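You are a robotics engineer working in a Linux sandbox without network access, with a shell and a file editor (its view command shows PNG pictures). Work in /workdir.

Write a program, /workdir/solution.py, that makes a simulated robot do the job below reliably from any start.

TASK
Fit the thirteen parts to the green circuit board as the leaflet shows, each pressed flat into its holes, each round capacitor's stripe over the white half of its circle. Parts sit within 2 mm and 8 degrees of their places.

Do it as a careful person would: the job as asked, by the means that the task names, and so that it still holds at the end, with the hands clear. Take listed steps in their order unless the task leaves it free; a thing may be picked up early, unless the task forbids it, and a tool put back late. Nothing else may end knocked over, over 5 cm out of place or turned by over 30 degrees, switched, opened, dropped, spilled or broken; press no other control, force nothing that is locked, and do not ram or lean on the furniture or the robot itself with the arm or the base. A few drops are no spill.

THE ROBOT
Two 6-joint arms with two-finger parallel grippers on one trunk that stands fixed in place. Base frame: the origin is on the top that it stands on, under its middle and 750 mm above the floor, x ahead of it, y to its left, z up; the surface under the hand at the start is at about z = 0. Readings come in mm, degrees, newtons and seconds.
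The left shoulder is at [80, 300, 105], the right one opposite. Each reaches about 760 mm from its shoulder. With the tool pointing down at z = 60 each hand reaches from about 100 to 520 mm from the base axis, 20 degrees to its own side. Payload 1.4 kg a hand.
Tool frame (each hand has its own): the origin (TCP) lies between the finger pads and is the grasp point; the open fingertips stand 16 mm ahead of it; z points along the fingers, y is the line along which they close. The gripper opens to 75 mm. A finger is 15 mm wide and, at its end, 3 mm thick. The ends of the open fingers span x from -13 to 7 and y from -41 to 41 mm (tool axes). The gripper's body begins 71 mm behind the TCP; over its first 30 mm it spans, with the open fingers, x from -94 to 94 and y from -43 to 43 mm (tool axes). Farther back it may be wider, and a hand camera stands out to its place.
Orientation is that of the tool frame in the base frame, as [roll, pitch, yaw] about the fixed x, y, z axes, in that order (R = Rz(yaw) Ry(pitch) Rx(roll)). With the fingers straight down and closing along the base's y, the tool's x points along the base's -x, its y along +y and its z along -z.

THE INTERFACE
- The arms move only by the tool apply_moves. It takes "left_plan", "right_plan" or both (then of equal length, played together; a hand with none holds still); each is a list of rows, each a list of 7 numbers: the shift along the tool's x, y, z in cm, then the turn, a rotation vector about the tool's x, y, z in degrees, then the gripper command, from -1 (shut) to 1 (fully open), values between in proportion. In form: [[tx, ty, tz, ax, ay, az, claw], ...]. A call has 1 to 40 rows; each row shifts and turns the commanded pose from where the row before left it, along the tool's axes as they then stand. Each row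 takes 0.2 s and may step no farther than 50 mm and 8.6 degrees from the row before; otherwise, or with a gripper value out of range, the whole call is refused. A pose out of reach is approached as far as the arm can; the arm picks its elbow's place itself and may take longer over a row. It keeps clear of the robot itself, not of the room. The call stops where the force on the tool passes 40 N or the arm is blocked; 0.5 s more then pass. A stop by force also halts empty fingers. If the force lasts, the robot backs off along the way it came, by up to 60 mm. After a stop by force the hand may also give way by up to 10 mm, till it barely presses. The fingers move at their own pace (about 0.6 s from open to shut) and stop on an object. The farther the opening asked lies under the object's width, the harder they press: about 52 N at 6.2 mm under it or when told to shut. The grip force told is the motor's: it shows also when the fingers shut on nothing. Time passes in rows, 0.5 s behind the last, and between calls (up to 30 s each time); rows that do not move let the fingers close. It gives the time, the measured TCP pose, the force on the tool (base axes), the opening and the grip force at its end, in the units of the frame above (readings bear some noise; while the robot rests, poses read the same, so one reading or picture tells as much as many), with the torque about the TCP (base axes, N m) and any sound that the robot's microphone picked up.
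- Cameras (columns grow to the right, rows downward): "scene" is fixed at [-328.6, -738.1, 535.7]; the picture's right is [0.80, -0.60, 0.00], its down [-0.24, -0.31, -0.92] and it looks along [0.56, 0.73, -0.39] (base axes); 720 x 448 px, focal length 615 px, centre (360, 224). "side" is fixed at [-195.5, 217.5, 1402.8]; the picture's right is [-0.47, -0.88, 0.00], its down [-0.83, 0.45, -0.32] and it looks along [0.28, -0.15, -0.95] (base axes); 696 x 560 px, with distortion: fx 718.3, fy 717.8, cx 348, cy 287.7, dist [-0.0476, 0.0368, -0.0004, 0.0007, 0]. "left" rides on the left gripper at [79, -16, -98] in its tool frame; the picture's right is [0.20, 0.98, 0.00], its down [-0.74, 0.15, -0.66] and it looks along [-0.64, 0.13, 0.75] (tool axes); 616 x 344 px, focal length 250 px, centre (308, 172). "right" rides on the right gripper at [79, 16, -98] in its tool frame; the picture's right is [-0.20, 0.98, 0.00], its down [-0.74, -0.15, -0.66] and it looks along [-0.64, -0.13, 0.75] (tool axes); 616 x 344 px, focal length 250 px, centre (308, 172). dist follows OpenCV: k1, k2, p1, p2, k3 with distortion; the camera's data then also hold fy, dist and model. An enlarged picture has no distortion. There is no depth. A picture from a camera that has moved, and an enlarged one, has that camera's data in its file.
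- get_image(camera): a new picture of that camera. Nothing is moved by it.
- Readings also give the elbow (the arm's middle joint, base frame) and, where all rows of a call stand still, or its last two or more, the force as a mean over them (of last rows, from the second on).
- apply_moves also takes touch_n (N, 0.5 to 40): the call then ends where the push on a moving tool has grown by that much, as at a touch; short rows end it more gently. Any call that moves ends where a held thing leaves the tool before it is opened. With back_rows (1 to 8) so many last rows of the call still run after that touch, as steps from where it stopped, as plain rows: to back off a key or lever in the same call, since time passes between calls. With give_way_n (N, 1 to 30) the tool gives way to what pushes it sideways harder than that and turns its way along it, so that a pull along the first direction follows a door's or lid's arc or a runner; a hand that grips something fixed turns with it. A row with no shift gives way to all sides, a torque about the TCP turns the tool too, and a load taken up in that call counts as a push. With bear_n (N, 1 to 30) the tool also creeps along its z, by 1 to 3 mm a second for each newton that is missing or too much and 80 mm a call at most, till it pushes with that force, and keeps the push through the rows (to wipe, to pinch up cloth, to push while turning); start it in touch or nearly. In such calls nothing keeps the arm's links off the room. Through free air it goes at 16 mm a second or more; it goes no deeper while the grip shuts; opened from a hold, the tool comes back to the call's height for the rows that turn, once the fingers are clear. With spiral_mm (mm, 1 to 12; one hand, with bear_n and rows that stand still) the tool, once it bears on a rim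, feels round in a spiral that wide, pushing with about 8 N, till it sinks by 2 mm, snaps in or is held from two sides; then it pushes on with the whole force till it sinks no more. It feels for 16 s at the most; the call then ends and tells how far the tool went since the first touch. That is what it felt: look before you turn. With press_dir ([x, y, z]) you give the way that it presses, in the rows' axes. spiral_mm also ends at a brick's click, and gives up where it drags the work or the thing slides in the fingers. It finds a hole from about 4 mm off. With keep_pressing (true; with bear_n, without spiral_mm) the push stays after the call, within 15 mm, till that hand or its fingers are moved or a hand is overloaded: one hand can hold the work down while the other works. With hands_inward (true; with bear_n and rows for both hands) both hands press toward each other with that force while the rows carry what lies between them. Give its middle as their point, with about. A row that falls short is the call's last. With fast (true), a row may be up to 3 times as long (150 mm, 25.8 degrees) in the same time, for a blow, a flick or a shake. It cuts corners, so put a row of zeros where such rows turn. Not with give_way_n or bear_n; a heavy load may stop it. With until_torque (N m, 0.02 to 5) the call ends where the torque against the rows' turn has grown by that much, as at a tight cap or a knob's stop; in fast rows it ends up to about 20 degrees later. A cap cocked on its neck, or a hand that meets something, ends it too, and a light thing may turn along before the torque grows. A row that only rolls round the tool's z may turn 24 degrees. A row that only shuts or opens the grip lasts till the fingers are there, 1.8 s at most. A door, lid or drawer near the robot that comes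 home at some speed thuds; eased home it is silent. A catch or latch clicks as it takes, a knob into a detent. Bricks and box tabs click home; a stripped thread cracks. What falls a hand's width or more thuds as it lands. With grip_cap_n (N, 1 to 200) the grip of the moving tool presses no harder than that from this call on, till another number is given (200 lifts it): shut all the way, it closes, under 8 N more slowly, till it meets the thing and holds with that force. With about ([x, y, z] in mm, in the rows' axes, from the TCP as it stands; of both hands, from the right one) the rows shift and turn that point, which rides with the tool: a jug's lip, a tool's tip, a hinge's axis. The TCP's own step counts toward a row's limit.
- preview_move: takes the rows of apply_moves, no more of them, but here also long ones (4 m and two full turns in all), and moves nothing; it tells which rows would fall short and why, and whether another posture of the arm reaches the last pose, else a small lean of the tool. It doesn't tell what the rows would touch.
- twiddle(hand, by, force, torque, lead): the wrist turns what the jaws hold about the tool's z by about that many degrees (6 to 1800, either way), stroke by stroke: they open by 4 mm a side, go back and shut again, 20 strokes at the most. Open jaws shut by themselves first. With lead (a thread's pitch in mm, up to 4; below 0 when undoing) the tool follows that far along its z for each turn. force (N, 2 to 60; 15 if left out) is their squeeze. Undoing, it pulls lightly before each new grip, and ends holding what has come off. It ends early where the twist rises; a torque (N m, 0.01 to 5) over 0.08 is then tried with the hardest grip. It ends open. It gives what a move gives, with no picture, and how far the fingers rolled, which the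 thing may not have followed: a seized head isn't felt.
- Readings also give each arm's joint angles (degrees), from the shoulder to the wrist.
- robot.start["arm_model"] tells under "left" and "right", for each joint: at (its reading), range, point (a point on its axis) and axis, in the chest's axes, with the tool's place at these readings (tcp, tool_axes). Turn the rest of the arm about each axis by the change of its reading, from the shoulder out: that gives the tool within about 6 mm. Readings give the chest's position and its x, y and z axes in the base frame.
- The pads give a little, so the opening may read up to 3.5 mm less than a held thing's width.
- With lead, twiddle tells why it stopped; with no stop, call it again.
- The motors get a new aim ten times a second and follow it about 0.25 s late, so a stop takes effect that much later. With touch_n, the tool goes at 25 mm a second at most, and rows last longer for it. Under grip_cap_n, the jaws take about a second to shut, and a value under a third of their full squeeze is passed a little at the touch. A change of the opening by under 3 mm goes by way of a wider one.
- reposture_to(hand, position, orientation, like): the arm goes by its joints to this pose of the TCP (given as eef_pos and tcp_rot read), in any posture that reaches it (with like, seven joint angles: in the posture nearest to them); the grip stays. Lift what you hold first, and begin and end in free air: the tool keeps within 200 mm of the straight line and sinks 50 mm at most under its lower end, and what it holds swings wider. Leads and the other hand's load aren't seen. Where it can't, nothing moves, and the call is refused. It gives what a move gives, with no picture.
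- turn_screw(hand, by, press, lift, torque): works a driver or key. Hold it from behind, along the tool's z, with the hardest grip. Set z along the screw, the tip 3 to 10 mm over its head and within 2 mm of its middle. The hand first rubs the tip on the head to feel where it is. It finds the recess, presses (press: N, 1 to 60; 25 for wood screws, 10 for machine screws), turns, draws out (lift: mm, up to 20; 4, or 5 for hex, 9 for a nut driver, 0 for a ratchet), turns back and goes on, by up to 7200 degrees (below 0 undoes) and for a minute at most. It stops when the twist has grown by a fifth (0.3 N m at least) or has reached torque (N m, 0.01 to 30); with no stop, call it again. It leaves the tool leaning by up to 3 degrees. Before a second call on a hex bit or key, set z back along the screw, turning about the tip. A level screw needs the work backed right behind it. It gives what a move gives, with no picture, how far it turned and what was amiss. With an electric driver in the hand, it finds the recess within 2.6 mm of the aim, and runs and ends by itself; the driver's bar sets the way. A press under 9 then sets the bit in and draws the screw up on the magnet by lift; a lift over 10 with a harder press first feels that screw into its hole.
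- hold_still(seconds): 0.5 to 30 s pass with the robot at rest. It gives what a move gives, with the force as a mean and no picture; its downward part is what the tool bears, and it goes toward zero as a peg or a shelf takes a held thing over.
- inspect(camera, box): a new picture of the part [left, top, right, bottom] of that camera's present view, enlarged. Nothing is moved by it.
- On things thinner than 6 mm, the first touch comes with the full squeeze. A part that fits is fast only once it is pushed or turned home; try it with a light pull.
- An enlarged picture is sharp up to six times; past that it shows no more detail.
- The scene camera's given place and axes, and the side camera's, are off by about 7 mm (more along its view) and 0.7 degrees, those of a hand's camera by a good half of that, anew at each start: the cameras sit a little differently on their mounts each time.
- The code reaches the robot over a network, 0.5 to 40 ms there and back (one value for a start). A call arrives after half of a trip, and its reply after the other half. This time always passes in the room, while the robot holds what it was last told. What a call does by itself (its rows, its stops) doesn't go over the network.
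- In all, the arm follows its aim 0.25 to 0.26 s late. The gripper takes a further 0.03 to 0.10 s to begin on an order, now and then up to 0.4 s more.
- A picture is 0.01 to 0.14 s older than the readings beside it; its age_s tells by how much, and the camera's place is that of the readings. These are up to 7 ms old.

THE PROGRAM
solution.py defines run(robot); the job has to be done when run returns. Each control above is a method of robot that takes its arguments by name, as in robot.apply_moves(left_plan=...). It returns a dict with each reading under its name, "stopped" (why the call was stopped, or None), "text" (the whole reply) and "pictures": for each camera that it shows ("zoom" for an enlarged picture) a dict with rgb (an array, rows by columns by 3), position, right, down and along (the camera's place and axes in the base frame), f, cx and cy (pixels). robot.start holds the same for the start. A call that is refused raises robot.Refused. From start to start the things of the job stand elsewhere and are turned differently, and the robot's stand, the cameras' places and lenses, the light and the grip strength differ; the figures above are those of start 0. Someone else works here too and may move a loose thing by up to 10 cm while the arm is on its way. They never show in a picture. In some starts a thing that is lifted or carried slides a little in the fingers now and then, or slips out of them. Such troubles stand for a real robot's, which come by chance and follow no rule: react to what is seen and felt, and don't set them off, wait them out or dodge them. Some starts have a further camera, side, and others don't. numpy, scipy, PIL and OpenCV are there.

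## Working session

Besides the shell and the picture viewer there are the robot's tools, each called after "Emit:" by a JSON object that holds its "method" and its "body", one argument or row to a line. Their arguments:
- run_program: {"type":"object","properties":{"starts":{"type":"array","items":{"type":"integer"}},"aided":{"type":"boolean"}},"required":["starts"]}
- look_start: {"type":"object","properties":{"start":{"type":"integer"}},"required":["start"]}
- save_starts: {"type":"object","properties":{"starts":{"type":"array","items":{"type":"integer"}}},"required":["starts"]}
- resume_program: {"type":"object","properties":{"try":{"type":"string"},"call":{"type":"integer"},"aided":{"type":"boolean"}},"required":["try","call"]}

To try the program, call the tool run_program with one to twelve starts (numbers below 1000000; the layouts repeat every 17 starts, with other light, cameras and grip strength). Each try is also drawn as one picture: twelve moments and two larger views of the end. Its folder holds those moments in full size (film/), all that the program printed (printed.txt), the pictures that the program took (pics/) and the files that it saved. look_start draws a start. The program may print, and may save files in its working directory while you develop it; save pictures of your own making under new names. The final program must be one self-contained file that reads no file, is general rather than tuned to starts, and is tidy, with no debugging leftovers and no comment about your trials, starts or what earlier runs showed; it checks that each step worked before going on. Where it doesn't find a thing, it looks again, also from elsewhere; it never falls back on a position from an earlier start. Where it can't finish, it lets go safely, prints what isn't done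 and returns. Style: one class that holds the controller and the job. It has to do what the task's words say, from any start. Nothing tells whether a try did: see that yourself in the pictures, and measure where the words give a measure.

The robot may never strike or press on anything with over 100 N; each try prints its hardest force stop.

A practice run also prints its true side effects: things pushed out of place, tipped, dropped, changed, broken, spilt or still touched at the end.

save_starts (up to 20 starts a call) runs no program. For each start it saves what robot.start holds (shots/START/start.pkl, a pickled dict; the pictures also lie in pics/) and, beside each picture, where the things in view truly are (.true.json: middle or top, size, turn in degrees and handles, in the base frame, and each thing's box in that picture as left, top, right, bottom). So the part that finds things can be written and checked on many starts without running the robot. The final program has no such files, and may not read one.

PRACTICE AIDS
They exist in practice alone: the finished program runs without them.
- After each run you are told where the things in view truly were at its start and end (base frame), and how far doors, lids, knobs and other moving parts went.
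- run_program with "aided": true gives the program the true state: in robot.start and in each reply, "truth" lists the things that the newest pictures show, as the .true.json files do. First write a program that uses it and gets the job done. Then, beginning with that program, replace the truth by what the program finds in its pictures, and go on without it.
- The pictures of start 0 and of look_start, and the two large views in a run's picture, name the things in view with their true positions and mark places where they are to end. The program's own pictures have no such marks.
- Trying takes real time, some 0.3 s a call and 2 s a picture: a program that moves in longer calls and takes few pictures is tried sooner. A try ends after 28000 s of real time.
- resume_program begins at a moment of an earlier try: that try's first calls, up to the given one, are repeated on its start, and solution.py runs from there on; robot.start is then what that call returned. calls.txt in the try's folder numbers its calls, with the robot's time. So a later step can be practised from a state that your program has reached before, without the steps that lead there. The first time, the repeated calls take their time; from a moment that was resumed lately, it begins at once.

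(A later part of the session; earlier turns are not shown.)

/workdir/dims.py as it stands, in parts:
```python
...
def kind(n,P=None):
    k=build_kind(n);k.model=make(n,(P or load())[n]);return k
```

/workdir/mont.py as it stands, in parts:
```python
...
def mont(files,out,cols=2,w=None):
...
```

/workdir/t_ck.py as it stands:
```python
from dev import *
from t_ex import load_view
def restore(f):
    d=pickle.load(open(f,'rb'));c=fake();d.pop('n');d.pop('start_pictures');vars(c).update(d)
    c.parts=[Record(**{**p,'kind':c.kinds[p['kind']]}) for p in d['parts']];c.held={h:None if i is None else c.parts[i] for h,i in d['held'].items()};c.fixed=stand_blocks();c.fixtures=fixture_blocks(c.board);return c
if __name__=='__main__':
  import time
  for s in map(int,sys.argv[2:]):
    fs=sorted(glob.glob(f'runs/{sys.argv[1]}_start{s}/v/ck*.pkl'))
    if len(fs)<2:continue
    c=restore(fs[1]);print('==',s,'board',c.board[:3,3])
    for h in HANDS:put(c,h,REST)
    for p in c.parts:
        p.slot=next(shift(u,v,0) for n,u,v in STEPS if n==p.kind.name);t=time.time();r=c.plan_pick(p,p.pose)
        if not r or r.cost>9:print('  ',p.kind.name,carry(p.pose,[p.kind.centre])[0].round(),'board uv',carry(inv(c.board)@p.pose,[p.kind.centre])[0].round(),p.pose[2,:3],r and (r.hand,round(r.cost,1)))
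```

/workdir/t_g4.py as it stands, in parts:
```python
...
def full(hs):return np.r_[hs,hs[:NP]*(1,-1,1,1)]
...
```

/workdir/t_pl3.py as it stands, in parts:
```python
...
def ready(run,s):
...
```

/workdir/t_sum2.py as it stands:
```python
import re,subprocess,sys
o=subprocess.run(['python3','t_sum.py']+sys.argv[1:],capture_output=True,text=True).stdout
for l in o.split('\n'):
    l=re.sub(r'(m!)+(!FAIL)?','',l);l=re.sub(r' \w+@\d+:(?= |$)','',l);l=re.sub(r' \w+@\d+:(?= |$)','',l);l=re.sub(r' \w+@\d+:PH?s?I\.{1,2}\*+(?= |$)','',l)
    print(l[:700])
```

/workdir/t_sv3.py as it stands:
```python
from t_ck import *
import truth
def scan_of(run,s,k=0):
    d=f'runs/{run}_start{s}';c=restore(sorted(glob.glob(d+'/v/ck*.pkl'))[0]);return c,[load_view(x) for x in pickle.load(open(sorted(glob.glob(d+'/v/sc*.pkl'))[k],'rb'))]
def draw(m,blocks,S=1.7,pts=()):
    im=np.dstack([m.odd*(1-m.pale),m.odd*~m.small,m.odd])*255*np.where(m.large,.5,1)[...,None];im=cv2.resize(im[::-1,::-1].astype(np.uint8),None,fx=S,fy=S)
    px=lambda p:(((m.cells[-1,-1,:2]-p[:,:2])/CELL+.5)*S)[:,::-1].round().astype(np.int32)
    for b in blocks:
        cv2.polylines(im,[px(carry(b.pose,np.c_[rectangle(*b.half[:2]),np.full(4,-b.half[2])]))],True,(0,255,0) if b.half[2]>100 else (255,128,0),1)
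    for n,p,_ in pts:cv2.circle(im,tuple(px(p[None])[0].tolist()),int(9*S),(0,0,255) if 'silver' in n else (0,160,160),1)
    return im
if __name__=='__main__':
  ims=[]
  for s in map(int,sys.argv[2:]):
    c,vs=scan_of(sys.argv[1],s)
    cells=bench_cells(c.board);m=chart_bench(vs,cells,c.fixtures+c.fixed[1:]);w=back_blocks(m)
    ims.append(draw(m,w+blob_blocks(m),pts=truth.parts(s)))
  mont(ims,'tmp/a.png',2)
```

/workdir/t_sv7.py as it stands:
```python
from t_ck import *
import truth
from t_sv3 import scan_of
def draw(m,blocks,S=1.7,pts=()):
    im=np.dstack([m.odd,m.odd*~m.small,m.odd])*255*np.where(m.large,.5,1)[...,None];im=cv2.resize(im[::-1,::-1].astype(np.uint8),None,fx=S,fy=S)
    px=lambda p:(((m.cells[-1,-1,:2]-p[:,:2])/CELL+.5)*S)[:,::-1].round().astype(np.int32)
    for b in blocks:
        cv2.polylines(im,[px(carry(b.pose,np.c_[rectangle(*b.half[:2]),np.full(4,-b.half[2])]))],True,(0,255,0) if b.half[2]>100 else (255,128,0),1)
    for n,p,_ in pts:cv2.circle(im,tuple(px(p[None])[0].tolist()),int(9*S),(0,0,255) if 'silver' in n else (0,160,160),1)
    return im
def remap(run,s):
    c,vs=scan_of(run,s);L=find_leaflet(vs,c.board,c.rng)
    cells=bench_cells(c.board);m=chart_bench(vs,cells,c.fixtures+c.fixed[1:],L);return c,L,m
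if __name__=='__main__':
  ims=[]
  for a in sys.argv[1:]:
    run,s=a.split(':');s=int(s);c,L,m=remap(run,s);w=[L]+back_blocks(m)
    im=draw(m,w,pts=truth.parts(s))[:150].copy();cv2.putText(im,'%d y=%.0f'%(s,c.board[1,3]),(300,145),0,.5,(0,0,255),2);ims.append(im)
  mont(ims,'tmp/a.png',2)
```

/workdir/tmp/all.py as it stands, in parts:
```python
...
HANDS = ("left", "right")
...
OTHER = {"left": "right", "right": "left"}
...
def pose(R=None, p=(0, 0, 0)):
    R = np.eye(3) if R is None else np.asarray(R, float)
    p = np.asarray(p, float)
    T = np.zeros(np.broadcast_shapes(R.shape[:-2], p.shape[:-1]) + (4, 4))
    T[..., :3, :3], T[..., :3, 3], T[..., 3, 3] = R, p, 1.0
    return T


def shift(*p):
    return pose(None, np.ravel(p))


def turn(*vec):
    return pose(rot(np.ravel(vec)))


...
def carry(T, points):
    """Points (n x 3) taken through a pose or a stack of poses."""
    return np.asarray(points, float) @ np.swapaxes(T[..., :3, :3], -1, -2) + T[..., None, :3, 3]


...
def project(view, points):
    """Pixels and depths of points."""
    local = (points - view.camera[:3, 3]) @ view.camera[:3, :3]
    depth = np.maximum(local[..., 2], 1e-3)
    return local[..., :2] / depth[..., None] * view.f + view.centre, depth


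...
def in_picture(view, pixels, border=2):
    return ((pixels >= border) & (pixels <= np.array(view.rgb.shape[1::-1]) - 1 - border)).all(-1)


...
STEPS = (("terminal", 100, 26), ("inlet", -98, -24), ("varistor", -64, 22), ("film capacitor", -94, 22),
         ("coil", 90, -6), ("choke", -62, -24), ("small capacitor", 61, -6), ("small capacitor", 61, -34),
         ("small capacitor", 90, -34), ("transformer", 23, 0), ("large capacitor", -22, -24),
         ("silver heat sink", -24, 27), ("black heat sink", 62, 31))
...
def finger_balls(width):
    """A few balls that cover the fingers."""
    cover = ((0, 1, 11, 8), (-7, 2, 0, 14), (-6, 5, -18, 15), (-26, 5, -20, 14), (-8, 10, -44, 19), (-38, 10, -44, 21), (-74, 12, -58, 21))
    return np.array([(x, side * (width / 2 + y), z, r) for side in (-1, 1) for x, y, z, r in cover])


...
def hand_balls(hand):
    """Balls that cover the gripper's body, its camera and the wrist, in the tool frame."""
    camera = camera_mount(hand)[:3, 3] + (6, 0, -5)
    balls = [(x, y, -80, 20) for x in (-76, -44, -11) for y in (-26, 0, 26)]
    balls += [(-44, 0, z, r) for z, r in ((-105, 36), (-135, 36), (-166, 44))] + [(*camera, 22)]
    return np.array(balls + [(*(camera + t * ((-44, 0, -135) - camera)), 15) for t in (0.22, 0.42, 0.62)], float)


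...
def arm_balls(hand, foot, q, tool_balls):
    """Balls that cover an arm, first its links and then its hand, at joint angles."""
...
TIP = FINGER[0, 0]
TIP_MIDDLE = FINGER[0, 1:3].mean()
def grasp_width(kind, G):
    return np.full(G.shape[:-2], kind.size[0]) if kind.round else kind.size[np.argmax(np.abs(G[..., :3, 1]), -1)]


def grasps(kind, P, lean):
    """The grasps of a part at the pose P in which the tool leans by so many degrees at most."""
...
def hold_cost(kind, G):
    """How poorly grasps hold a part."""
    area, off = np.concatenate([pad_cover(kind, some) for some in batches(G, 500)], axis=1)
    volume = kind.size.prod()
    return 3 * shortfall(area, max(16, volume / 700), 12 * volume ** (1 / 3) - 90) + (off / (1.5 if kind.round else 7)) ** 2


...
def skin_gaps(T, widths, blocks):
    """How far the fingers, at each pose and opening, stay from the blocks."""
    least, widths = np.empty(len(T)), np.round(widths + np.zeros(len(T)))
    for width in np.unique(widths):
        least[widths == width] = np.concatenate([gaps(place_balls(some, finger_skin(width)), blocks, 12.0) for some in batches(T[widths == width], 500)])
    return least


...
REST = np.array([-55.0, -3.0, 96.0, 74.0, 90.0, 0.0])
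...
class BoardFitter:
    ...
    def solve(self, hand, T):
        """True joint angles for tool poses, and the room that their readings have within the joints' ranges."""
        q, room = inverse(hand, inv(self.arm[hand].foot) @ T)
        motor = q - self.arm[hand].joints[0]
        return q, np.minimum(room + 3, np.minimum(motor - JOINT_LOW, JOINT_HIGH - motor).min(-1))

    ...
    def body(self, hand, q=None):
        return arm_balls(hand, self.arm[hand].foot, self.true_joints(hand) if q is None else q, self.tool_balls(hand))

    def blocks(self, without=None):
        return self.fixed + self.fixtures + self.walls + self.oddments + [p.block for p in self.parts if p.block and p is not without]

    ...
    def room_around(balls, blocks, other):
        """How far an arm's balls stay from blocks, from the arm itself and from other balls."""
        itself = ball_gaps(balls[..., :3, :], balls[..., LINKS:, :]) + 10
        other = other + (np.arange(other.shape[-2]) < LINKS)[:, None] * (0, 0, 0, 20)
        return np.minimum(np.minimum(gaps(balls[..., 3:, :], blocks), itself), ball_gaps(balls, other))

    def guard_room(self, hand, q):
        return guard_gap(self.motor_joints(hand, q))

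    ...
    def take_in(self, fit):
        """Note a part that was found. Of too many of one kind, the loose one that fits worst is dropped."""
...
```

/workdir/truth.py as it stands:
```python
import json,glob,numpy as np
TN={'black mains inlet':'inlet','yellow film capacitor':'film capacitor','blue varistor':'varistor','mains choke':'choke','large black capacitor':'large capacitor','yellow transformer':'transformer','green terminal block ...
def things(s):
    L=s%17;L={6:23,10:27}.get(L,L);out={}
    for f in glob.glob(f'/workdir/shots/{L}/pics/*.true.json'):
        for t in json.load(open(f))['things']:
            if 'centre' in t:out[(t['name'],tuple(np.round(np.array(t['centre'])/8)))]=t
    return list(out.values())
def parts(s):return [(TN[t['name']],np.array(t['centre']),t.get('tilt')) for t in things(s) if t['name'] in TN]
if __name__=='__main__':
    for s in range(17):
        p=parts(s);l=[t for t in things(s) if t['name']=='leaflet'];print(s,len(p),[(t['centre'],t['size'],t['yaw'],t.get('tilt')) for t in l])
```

View /workdir/tmp/a.png

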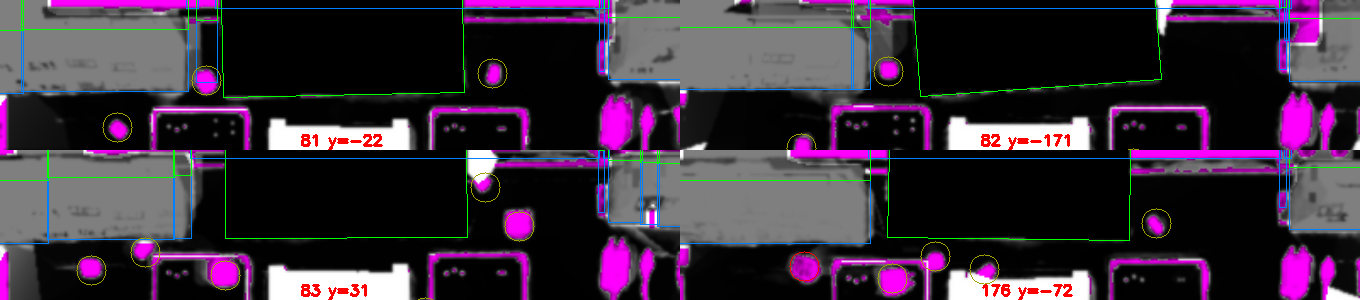

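```bash
cd /workdir && python3 t_sum2.py 029 2>/dev/null | cut -c1-900 | head -14
```

```text
80 end rss 230 4272s cpu 184 | choke@2343:P!eVeePI.** small@3025:PWsDePHsI.** small@3827:PHsI....^^.**
81 end rss 220 4231s cpu 300 | film@1357:Veeeeeeeeeeeeeeeeeeeeeeeeeeeeeeeeeee!e!e!e!e!e!e!e!e!e!e!e!!FAIL
82 end rss 222 4396s cpu 390 | terminal@152:!PDePH!H!HI.** varistor@982:VeeeeeeeeeeeeeeeeeeeeeeeeeeeeeeeeeeeeeeeeeeeeeeeeeeVeeeeeeeeeeeeeeeeeeeeeeeeeeeeeeeeeeeeeeeeeeeeeeeeeeVeeeeeeeeeeeeeeeeeeeeeeeeeeeeeeeeeeeeeeeeeeeeeeeeee!FAIL coil@3000:PWsI.** small@4049:P!PHsDPHsI.**
83 end rss 210 4207s cpu 199 | terminal@141:Ge!e!e!e!e!e!e!e!e!e!e!e!e!e!!FAIL inlet@485:GeVeeGeGeGePHI.** coil@1605:PDePHsI.** small@2710:P!PHsI.** small@3406:PHsI.^^.**
84 end rss 222 4203s cpu 184 | terminal@159:PDePHI.** varistor@921:PD#~!eVeeePDePHI. film@1408:GeGeGeGePDePHI.** small@3236:PHsDPDePHsI.** small@4085:ePHsI.**
175 end rss 205 4205s cpu 191 | inlet@653:PWI.** varistor@964:P!P!P!P!GeP!GePDePHI.** film@1403:PDePHI.**
176 end rss 252 4217s cpu 184 | terminal@153:PHI.. film@1325:Ge!e!e!e!e!e!eGe!e!e!e!e!eGePH!H!HI.** small@3132:PDPDePHsI.** small@3938:ePHsI.**
177 end rss 210 4230s cpu 202 | terminal@141:P!P!P!P!PH!H!HI.!DePHI.** varistor@1049:GePHI.** small@4010:PWsI.**
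179 end rss 229 4284s cpu 204 | terminal@141:PWI.** coil@1870:PWsI.**
181 end rss 237 4249s cpu 189 | inlet@566:PI.....**^^...^^!sDePI.** choke@2572:PH!H!H!H!DePHI.** small@3294:PHsI. small@4057:PHsI.**^^......**^^
5479 Trouble the board's print doesn't show 
37 Missing no hand can take the 
10 Missing the fingers missed the 
8 NoWay no free way for the arm 
```

```bash
cd /workdir && sed -n 1,191p src/a_geom.py | sed -n 95,191p; sed -n 60,141p src/c_parts.py | sed -n 25,90p
```

```text
def wrap(degrees):
    return (degrees + 180.0) % 360.0 - 180.0


# ---------------------------------------------------------------- the arms

BASE_X, BASE_Y, SHOULDER_X, SHOULDER_Z = 60.0, 300.0, 20.0, 105.0
UPPER_ARM, FOREARM, WRIST = 264.0, (245.0, 60.0), 74.0
WRIST_TO_TCP = np.array([44.0, 0.0, 166.3])
JOINT_LOW = np.array([-148.0, -88.0, 2.0, -88.0, 2.0, -118.0])
JOINT_HIGH = np.array([173.0, 118.0, 175.0, 88.0, 178.0, 118.0])
JOINT_COLUMNS = [0, 1, 3, 4, 5, 6]
TOOL_AXES = np.array([[0.0, 0.0, 1.0], [0.0, 1.0, 0.0], [-1.0, 0.0, 0.0]])
TOOL_DOWN = np.diag([-1.0, 1.0, -1.0])
STIFFNESS = np.array([1.3, 1.3, 1.3, 0.17, 0.17, 0.17])


def axis_rot(axis, degrees):
    a = np.radians(degrees)
    c, s = np.cos(a), np.sin(a)
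    i, j = (axis + 1) % 3, (axis + 2) % 3
    R = np.zeros(np.shape(a) + (3, 3))
    R[..., axis, axis], R[..., i, i], R[..., j, j], R[..., j, i], R[..., i, j] = 1.0, c, c, s, -s
    return R


def chain(hand, q):
    """Tool pose, a point on each joint's axis, and the axes, at the joint angles q."""
    q = np.asarray(q, float)
    s = SIDE[hand]
    R0 = axis_rot(2, -s * q[..., 0])
    R1 = R0 @ axis_rot(1, q[..., 1])
    R2 = R0 @ axis_rot(1, q[..., 1] + q[..., 2] - 90)
    R3 = R0 @ axis_rot(1, q[..., 1] + q[..., 2] + q[..., 3] - 90)
    R4 = R3 @ axis_rot(2, s * (q[..., 4] - 90))
    R5 = R4 @ axis_rot(0, -s * q[..., 5]) @ TOOL_AXES
    base = np.broadcast_to([BASE_X, s * BASE_Y, SHOULDER_Z], R0.shape[:-1])
    shoulder = base + SHOULDER_X * R0[..., 0]
    elbow = shoulder + UPPER_ARM * R1[..., 2]
    pitch = elbow + FOREARM[0] * R2[..., 0] + FOREARM[1] * R2[..., 2]
    wrist = pitch + WRIST * R3[..., 0]
    points = np.stack([base, shoulder, elbow, pitch, wrist, wrist], -2)
    axes = np.stack([-s * R0[..., 2], R0[..., 1], R0[..., 1], R0[..., 1], s * R3[..., 2], -s * R4[..., 0]], -2)
    return pose(R5, wrist + R5 @ WRIST_TO_TCP), points, axes


def forward(hand, q):
    return chain(hand, q)[0]


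def inverse(hand, T):
    """Joint angles of tool poses, and how far these lie inside the joints' ranges (below 0: outside)."""
    s = SIDE[hand]
    R = T[..., :3, :3]
    wrist = T[..., :3, 3] - R @ WRIST_TO_TCP - [BASE_X, s * BASE_Y, SHOULDER_Z]
    yaw = np.degrees(np.arctan2(wrist[..., 1], wrist[..., 0]))
    local = axis_rot(2, -yaw) @ R @ TOOL_AXES.T
    swing = np.degrees(np.arcsin(np.clip(local[..., 1, 0], -1, 1)))
    pitch = 70 + wrap(np.degrees(np.arctan2(-local[..., 2, 0], local[..., 0, 0])) - 70)
    roll = np.degrees(np.arctan2(-local[..., 1, 2], local[..., 1, 1]))
    out = np.hypot(wrist[..., 0], wrist[..., 1]) - SHOULDER_X - WRIST * np.cos(np.radians(pitch))
    rise = wrist[..., 2] + WRIST * np.sin(np.radians(pitch))
    fore = np.hypot(*FOREARM)
    cosine = (out ** 2 + rise ** 2 - UPPER_ARM ** 2 - fore ** 2) / (2 * UPPER_ARM * fore)
    bend = np.arccos(np.clip(cosine, -1, 1))
    lean = np.degrees(np.arctan2(out, rise) - np.arctan2(fore * np.sin(bend), UPPER_ARM + fore * np.cos(bend)))
    elbow = np.degrees(bend + np.arctan2(FOREARM[1], FOREARM[0]))
    q = np.stack([-s * yaw, lean, elbow, pitch + 90 - lean - elbow, 90 + s * swing, -s * roll], -1)
    room = np.minimum(q - JOINT_LOW, JOINT_HIGH - q).min(-1)
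    return q, np.minimum(room, np.where(np.abs(cosine) < 1, np.degrees(bend) - 12, -1e3 * np.abs(cosine)))


def gravity_torque(hand, q):
    """Rough torque (N m) of the arm's own weight about each joint."""
    T, points, axes = chain(hand, q)
    grip = carry(T, [[-40, 0, -85]])[..., 0, :]
    centres = [(points[..., k, :] + points[..., k + 1, :]) / 2 for k in (1, 2, 3)] + [points[..., 5, :], grip]
    torque = np.zeros(np.shape(q))
    for last, (mass, centre) in enumerate(zip((1.2, 0.9, 0.45, 0.4, 0.6), centres), 2):
        lever = np.cross(centre[..., None, :] - points, -UP)
        torque[..., :last] += 9.81e-3 * mass * (lever * axes).sum(-1)[..., :last]
    return torque


def push_leads(hand, q, point, force):
    """How far the soft joints' commands must lead for a point of the tool frame to push with a force."""
    T, points, axes = chain(hand, q)
    return np.cross(axes, carry(T, [point]) - points) @ force / 1000 / STIFFNESS


def camera_mount(hand):
    """The hand camera's designed pose in the tool frame."""
    s = SIDE[hand]
    right = unit([0.2030 * s, 0.9792, 0.0])
    along = unit([-0.6429, 0.1333 * s, 0.7543])
    along = unit(along - right * (along @ right))
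    return pose(np.stack([right, np.cross(along, right), along], 1), [79.0, -16.0 * s, -98.0])
    for plane in np.unique(hull.equations.round(4), axis=0):
        face = cloud[np.abs(cloud @ plane[:3] + plane[3]) < 0.02]
        axis = np.cross(plane[:3], -UP)
        tilt = np.degrees(np.arccos(np.clip(-plane[2], -1, 1)))
        T = pose(rot(tilt * (unit(axis) if np.linalg.norm(axis) > 1e-6 else np.array([1.0, 0, 0]))), [0, 0, -plane[3]])
        outline = cv2.convexHull(carry(T, face)[:, :2].astype(np.float32))
        if cv2.pointPolygonTest(outline, tuple(carry(T, [weight_at])[0, :2]), True) > 0.3:
            poses.append(T)
    return np.array(poses)


def build_kind(name):
    size, places, paint, is_round = KINDS[name]
    size = np.array(size, float)
    centre = np.array([0, 0, size[2] / 2])
    flips = [(0, 0, 0), (180, 0, 0)] + ([] if is_round else [(0, 180, 0), (0, 0, 180)])
    twins = twist([(0, 0, 0) + f for f in flips])
    if is_round:
        twins = (twins[:, None] @ pose(axis_rot(2, np.arange(0, 360, 10.0)))).reshape(-1, 4, 4)
        body = lathe([(size[0] / 2, 0), (size[0] / 2, size[2])], sides=12)
    else:
        body = corners(size[0] / 2, size[1] / 2, (0, size[2]))
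        for axis in range(3):
            if abs(size[axis - 1] - size[axis - 2]) < 2.5:
                twins = np.concatenate([twins, twins @ turn(90 * np.eye(3)[axis])])
    tips = np.array([(x, y, -PIN_LENGTH) for x, y in places])
    rests = resting_poses(np.r_[body, tips], centre)
    if name == "large capacitor":
        rests = np.concatenate([rests, [shift(0, 0, PIN_LENGTH)] * 4])
    low, high = np.r_[-size[:2] / 2, -PIN_LENGTH], size * (0.5, 0.5, 1)
    cells = np.ceil((high - low) / 14).astype(int)
    middles = low + (np.indices(cells).reshape(3, -1).T + 0.5) * (high - low) / cells
    balls = np.c_[middles, np.full(len(middles), 0.42 * np.linalg.norm((high - low) / cells))]
    either_way = name in ("film capacitor", "varistor", "coil", "choke")
    model = part_model(name)
    legs = Record(edges=np.concatenate([mark(tip * (1, 1, 0.1), tip * (1, 1, 0.95), -UP) for tip in tips]), middle=np.zeros(3),
                  line_width=1.0, swell=1e-3, body=model.body, layers=())
    return Record(name=name, size=size, centre=centre, paint=paint, round=is_round, striped=is_round and not either_way,
                  body=body, tips=tips, balls=balls, model=model, legs=legs, twins=shift(centre) @ twins @ shift(-centre),
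                  rests=np.concatenate([rests, [np.eye(4)]]), symmetries=pose(axis_rot(2, [0.0, 180.0][:1 + either_way])))


# Cuts through a finger from its tip back: z, least and most x, and y of its inner and outer face beyond half the opening.
FINGER = np.array([(16.0, -4.6, 7.0, 0.0, 1.8), (0.2, -19.0, 7.3, 0.05, 4.4), (-13.0, -29.4, 7.4, 0.7, 6.6),
                   (-31.0, -47.8, 7.6, 1.8, 14.0), (-44.0, -69.0, 7.8, 2.6, 20.0), (-53.0, -94.0, 8.0, 3.2, 24.0),
                   (-70.0, -94.0, 8.0, 4.0, 24.0)])
OPEN = 75.0


def finger_points(width, side, cuts):
    return np.array([(x, side * (width / 2 + y), z) for z, *spans in FINGER[cuts] for x in spans[:2] for y in spans[2:]])


@lru_cache(maxsize=None)
def finger_screen(width):
    """The fingers and the gripper's body as convex bodies in the tool frame."""
    bodies = [finger_points(width, side, cuts) for side in (-1, 1) for cuts in ([0, 1, 2], [2, 3], [3, 4, 5, 6])]
    return bundle([faces_of(b) for b in bodies + [corners((-94, 7), 43, (-95, -62))]])
```

```bash
cd /workdir && export OMP_NUM_THREADS=1 && cat > t_hd.py <<'E'
from t_pl3 import *
def margins(c,hand,part,T,widths):
    (q,above),room=c.solve(hand,np.stack([T,shift(0,0,35)@T]));M=np.full((len(T),5),np.nan);M[:,0]=room.min(0)-3
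    k=np.flatnonzero(M[:,0]>0)
    if len(k):
        M[k,1]=skin_gaps(T[k],widths[k],c.blocks(part))-.3;M[k,2]=skin_gaps(shift(0,0,4)@T[k],widths[k],c.blocks(part))-.8
        balls=arm_balls(hand,c.arm[hand].foot,q[k],np.r_[hand_balls(hand),finger_balls(35)])
        M[k,3]=c.room_around(balls[:,:-14],c.blocks(part),c.body(OTHER[hand],REST))-4
        M[k,4]=c.guard_room(hand,np.stack([q[k],above[k]])).min(0)-1
    return M
def case(run,s,name,near):
    c=ready(run,s);p=min((p for p in c.parts if p.kind.name.startswith(name)),key=lambda p:np.linalg.norm(p.pose[:2,3]-near))
    p.slot=next(shift(u,v,0) for n,u,v in STEPS if n==p.kind.name);return c,p
def add(c,name,xy,yaw,up):
    k=c.kinds[name];P=shift(*xy,0)@turn(0,0,yaw)@k.rests[np.argmax(k.rests[:,2,:3]@up)];P[:2,3]+=xy-carry(P,[k.centre])[0][:2]
    c.take_in(Record(kind=k,quality=1,pose=P));return c.parts[-1]
CASES=[('029',81,'silver',(156,262)),('029',82,'varistor',(437,59)),('029',83,'terminal',(502,-223)),('029',83,'inlet',(383,378)),('029',84,'film',(294,767)),('029',176,'film',(29,69)),('029',176,'small',(111,-229)),('029',177,'varistor',(37,163)),('029',177,'terminal',(7,-160))]
if __name__=='__main__':
  for a in CASES:
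    c,p=case(*a);print('==',a,'z axis',p.pose[:3,2],'up',p.pose[2,:3])
    for hand in HANDS:
        G=grasps(p.kind,p.pose,65);G=G[(carry(p.pose@G,[[TIP_MIDDLE,0,TIP]])[:,0,2]>0)];G=G[np.isfinite(hold_cost(p.kind,G))]
        M=margins(c,hand,p,p.pose@G,grasp_width(p.kind,G)+7);ok=M>0
        if not ok[:,0].any():print('  ',hand,'unreachable');continue
        b=np.nanargmax(np.nan_to_num(M,nan=-99).min(1));T=p.pose@G[b]
        print('  ',hand,len(G),'pass',ok.sum(0),'all',ok.all(1).sum(),'best',M[b].round(1),'tool z',T[:3,2])
E
python3 t_hd.py
```

```text
== ('029', 81, 'silver', (156, 262)) z axis [ 0.79 -0.61  0.  ] up [0.44 0.9  0.  ]
   left 1914 pass [784  12 172  96 299] all 0 best [11.7 -0.6 -0.1  5.7  7.6] tool z [-0.01  0.53 -0.84]
   right 1914 pass [989   1  96 110 684] all 0 best [48.1 -0.5  2.   5.9  6.4] tool z [-0.16  0.61 -0.78]
== ('029', 82, 'varistor', (437, 59)) z axis [-0.1   0.99  0.  ] up [1. 0. 0.]
   left 946 pass [212   0   0   0 212] all 0 best [ 17.2 -13.3 -13.8 -29.7 226.4] tool z [ 0.02 -0.17 -0.98]
   right 946 pass [146  17  36   0 146] all 0 best [  0.4 -15.6 -16.1 -20.5 221.9] tool z [-0.04  0.34 -0.94]
== ('029', 83, 'terminal', (502, -223)) z axis [ 0.7   0.71 -0.01] up [-1.    0.01 -0.01]
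   left unreachable
   right 1110 pass [247  19  37   0 247] all 0 best [ 50.9  -2.6  -3.1  -3.3 235.1] tool z [ 0.53  0.55 -0.65]
== ('029', 83, 'inlet', (383, 378)) z axis [ 0.59  0.8  -0.  ] up [ 1.  0. -0.]
   left 1664 pass [511  12  22   0 511] all 0 best [ 37.8  -8.9  -9.4  -9.1 166.8] tool z [ 0.38  0.52 -0.77]
   right unreachable
== ('029', 84, 'film', (294, 767)) z axis [-0.51  0.63 -0.59] up [ 0.76 -0.28 -0.59]
   left 1748 pass [79 15 36  0 79] all 0 best [  1.3  -6.9  -5.6  -7.6 247.1] tool z [-0.49  0.5  -0.71]
   right unreachable
== ('029', 176, 'film', (29, 69)) z axis [-0.32 -0.95 -0.01] up [-1.    0.   -0.01]
   left 1293 pass [433  45  89  69   0] all 0 best [23.5 -1.8 -2.   3.5 -3.6] tool z [-0.16 -0.47 -0.87]
   right 1293 pass [370 114 159   0   0] all 0 best [  0.2   0.    3.5 -32.   -3.1] tool z [-0.05 -0.16 -0.99]
== ('029', 176, 'small', (111, -229)) z axis [0.68 0.73 0.01] up [-0.04 -1.    0.01]
   left 4372 pass [607  99 243  72   0] all 0 best [11.2 -5.6 -2.1 -5.6 -6.5] tool z [-0.58 -0.33 -0.74]
   right 4372 pass [1904  285  699  155  151] all 0 best [10.8 -1.9  0.8 10.9 -1.5] tool z [-0.05 -0.41 -0.91]
== ('029', 177, 'varistor', (37, 163)) z axis [-0.96  0.29 -0.01] up [ 1.    0.02 -0.01]
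   left 937 pass [712 228 446 474   6] all 0 best [18.2 -1.4  2.1 20.8 -2.3] tool z [ 0.49 -0.13 -0.86]
   right 937 pass [513 177 360 131   0] all 0 best [21.9 -3.1  0.4  0.6 -8.7] tool z [-0.46  0.16 -0.87]
== ('029', 177, 'terminal', (7, -160)) z axis [-0.51  0.86 -0.  ] up [-1.   -0.02 -0.  ]
   left 1320 pass [288 169 270  89 149] all 59 best [26.5  6.1  9.6 13.  12.2] tool z [ 0.19 -0.29 -0.94]
   right 1320 pass [516 301 426   0  12] all 0 best [ 21.2   3.9   7.4 -18.2 -18.9] tool z [ 0.02  0.01 -1.  ]
```

View /workdir/shots/14/pics/000_scene.png

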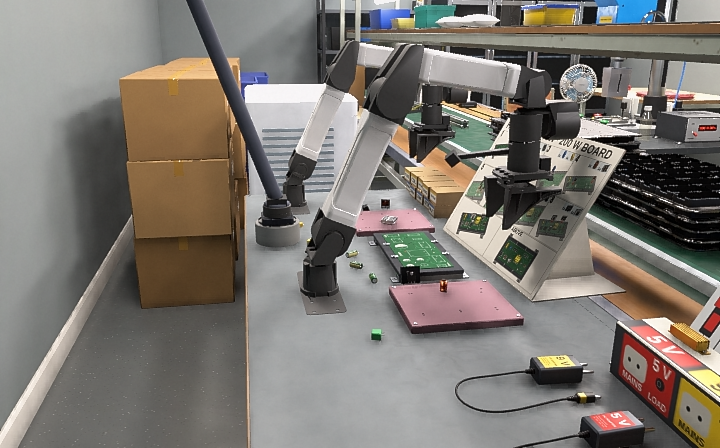

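```bash
cd /workdir && export OMP_NUM_THREADS=1 && ls shots/*/pics/*side.png; python3 - <<'E'
from t_sv7 import *
c,vs=scan_of('029',82)
ims=[]
for v in vs:
    for spot in ([437,59,0],):
        px,d=project(v,np.array(spot,float))
        if in_picture(v,px,20) and d<500: ims.append(v.rgb[:,:,::-1].copy());cv2.circle(ims[-1],tuple(px.round().astype(int).tolist()),14,(0,0,255),1)
c,vs=scan_of('029',83)
for v in vs:
    px,d=project(v,np.array([502,-223,0.]))
    if in_picture(v,px,20) and d<500: ims.append(v.rgb[:,:,::-1].copy());cv2.circle(ims[-1],tuple(px.round().astype(int).tolist()),14,(0,0,255),1)
print(len(ims));mont(ims[:9],'tmp/a.png',3)
E
```

```text
shots/0/pics/000_side.png
shots/1/pics/000_side.png
shots/11/pics/000_side.png
shots/12/pics/000_side.png
shots/13/pics/000_side.png
shots/14/pics/000_side.png
shots/15/pics/000_side.png
shots/16/pics/000_side.png
shots/2/pics/000_side.png
shots/23/pics/000_side.png
shots/27/pics/000_side.png
shots/3/pics/000_side.png
shots/4/pics/000_side.png
shots/5/pics/000_side.png
shots/7/pics/000_side.png
shots/8/pics/000_side.png
shots/9/pics/000_side.png
12
```

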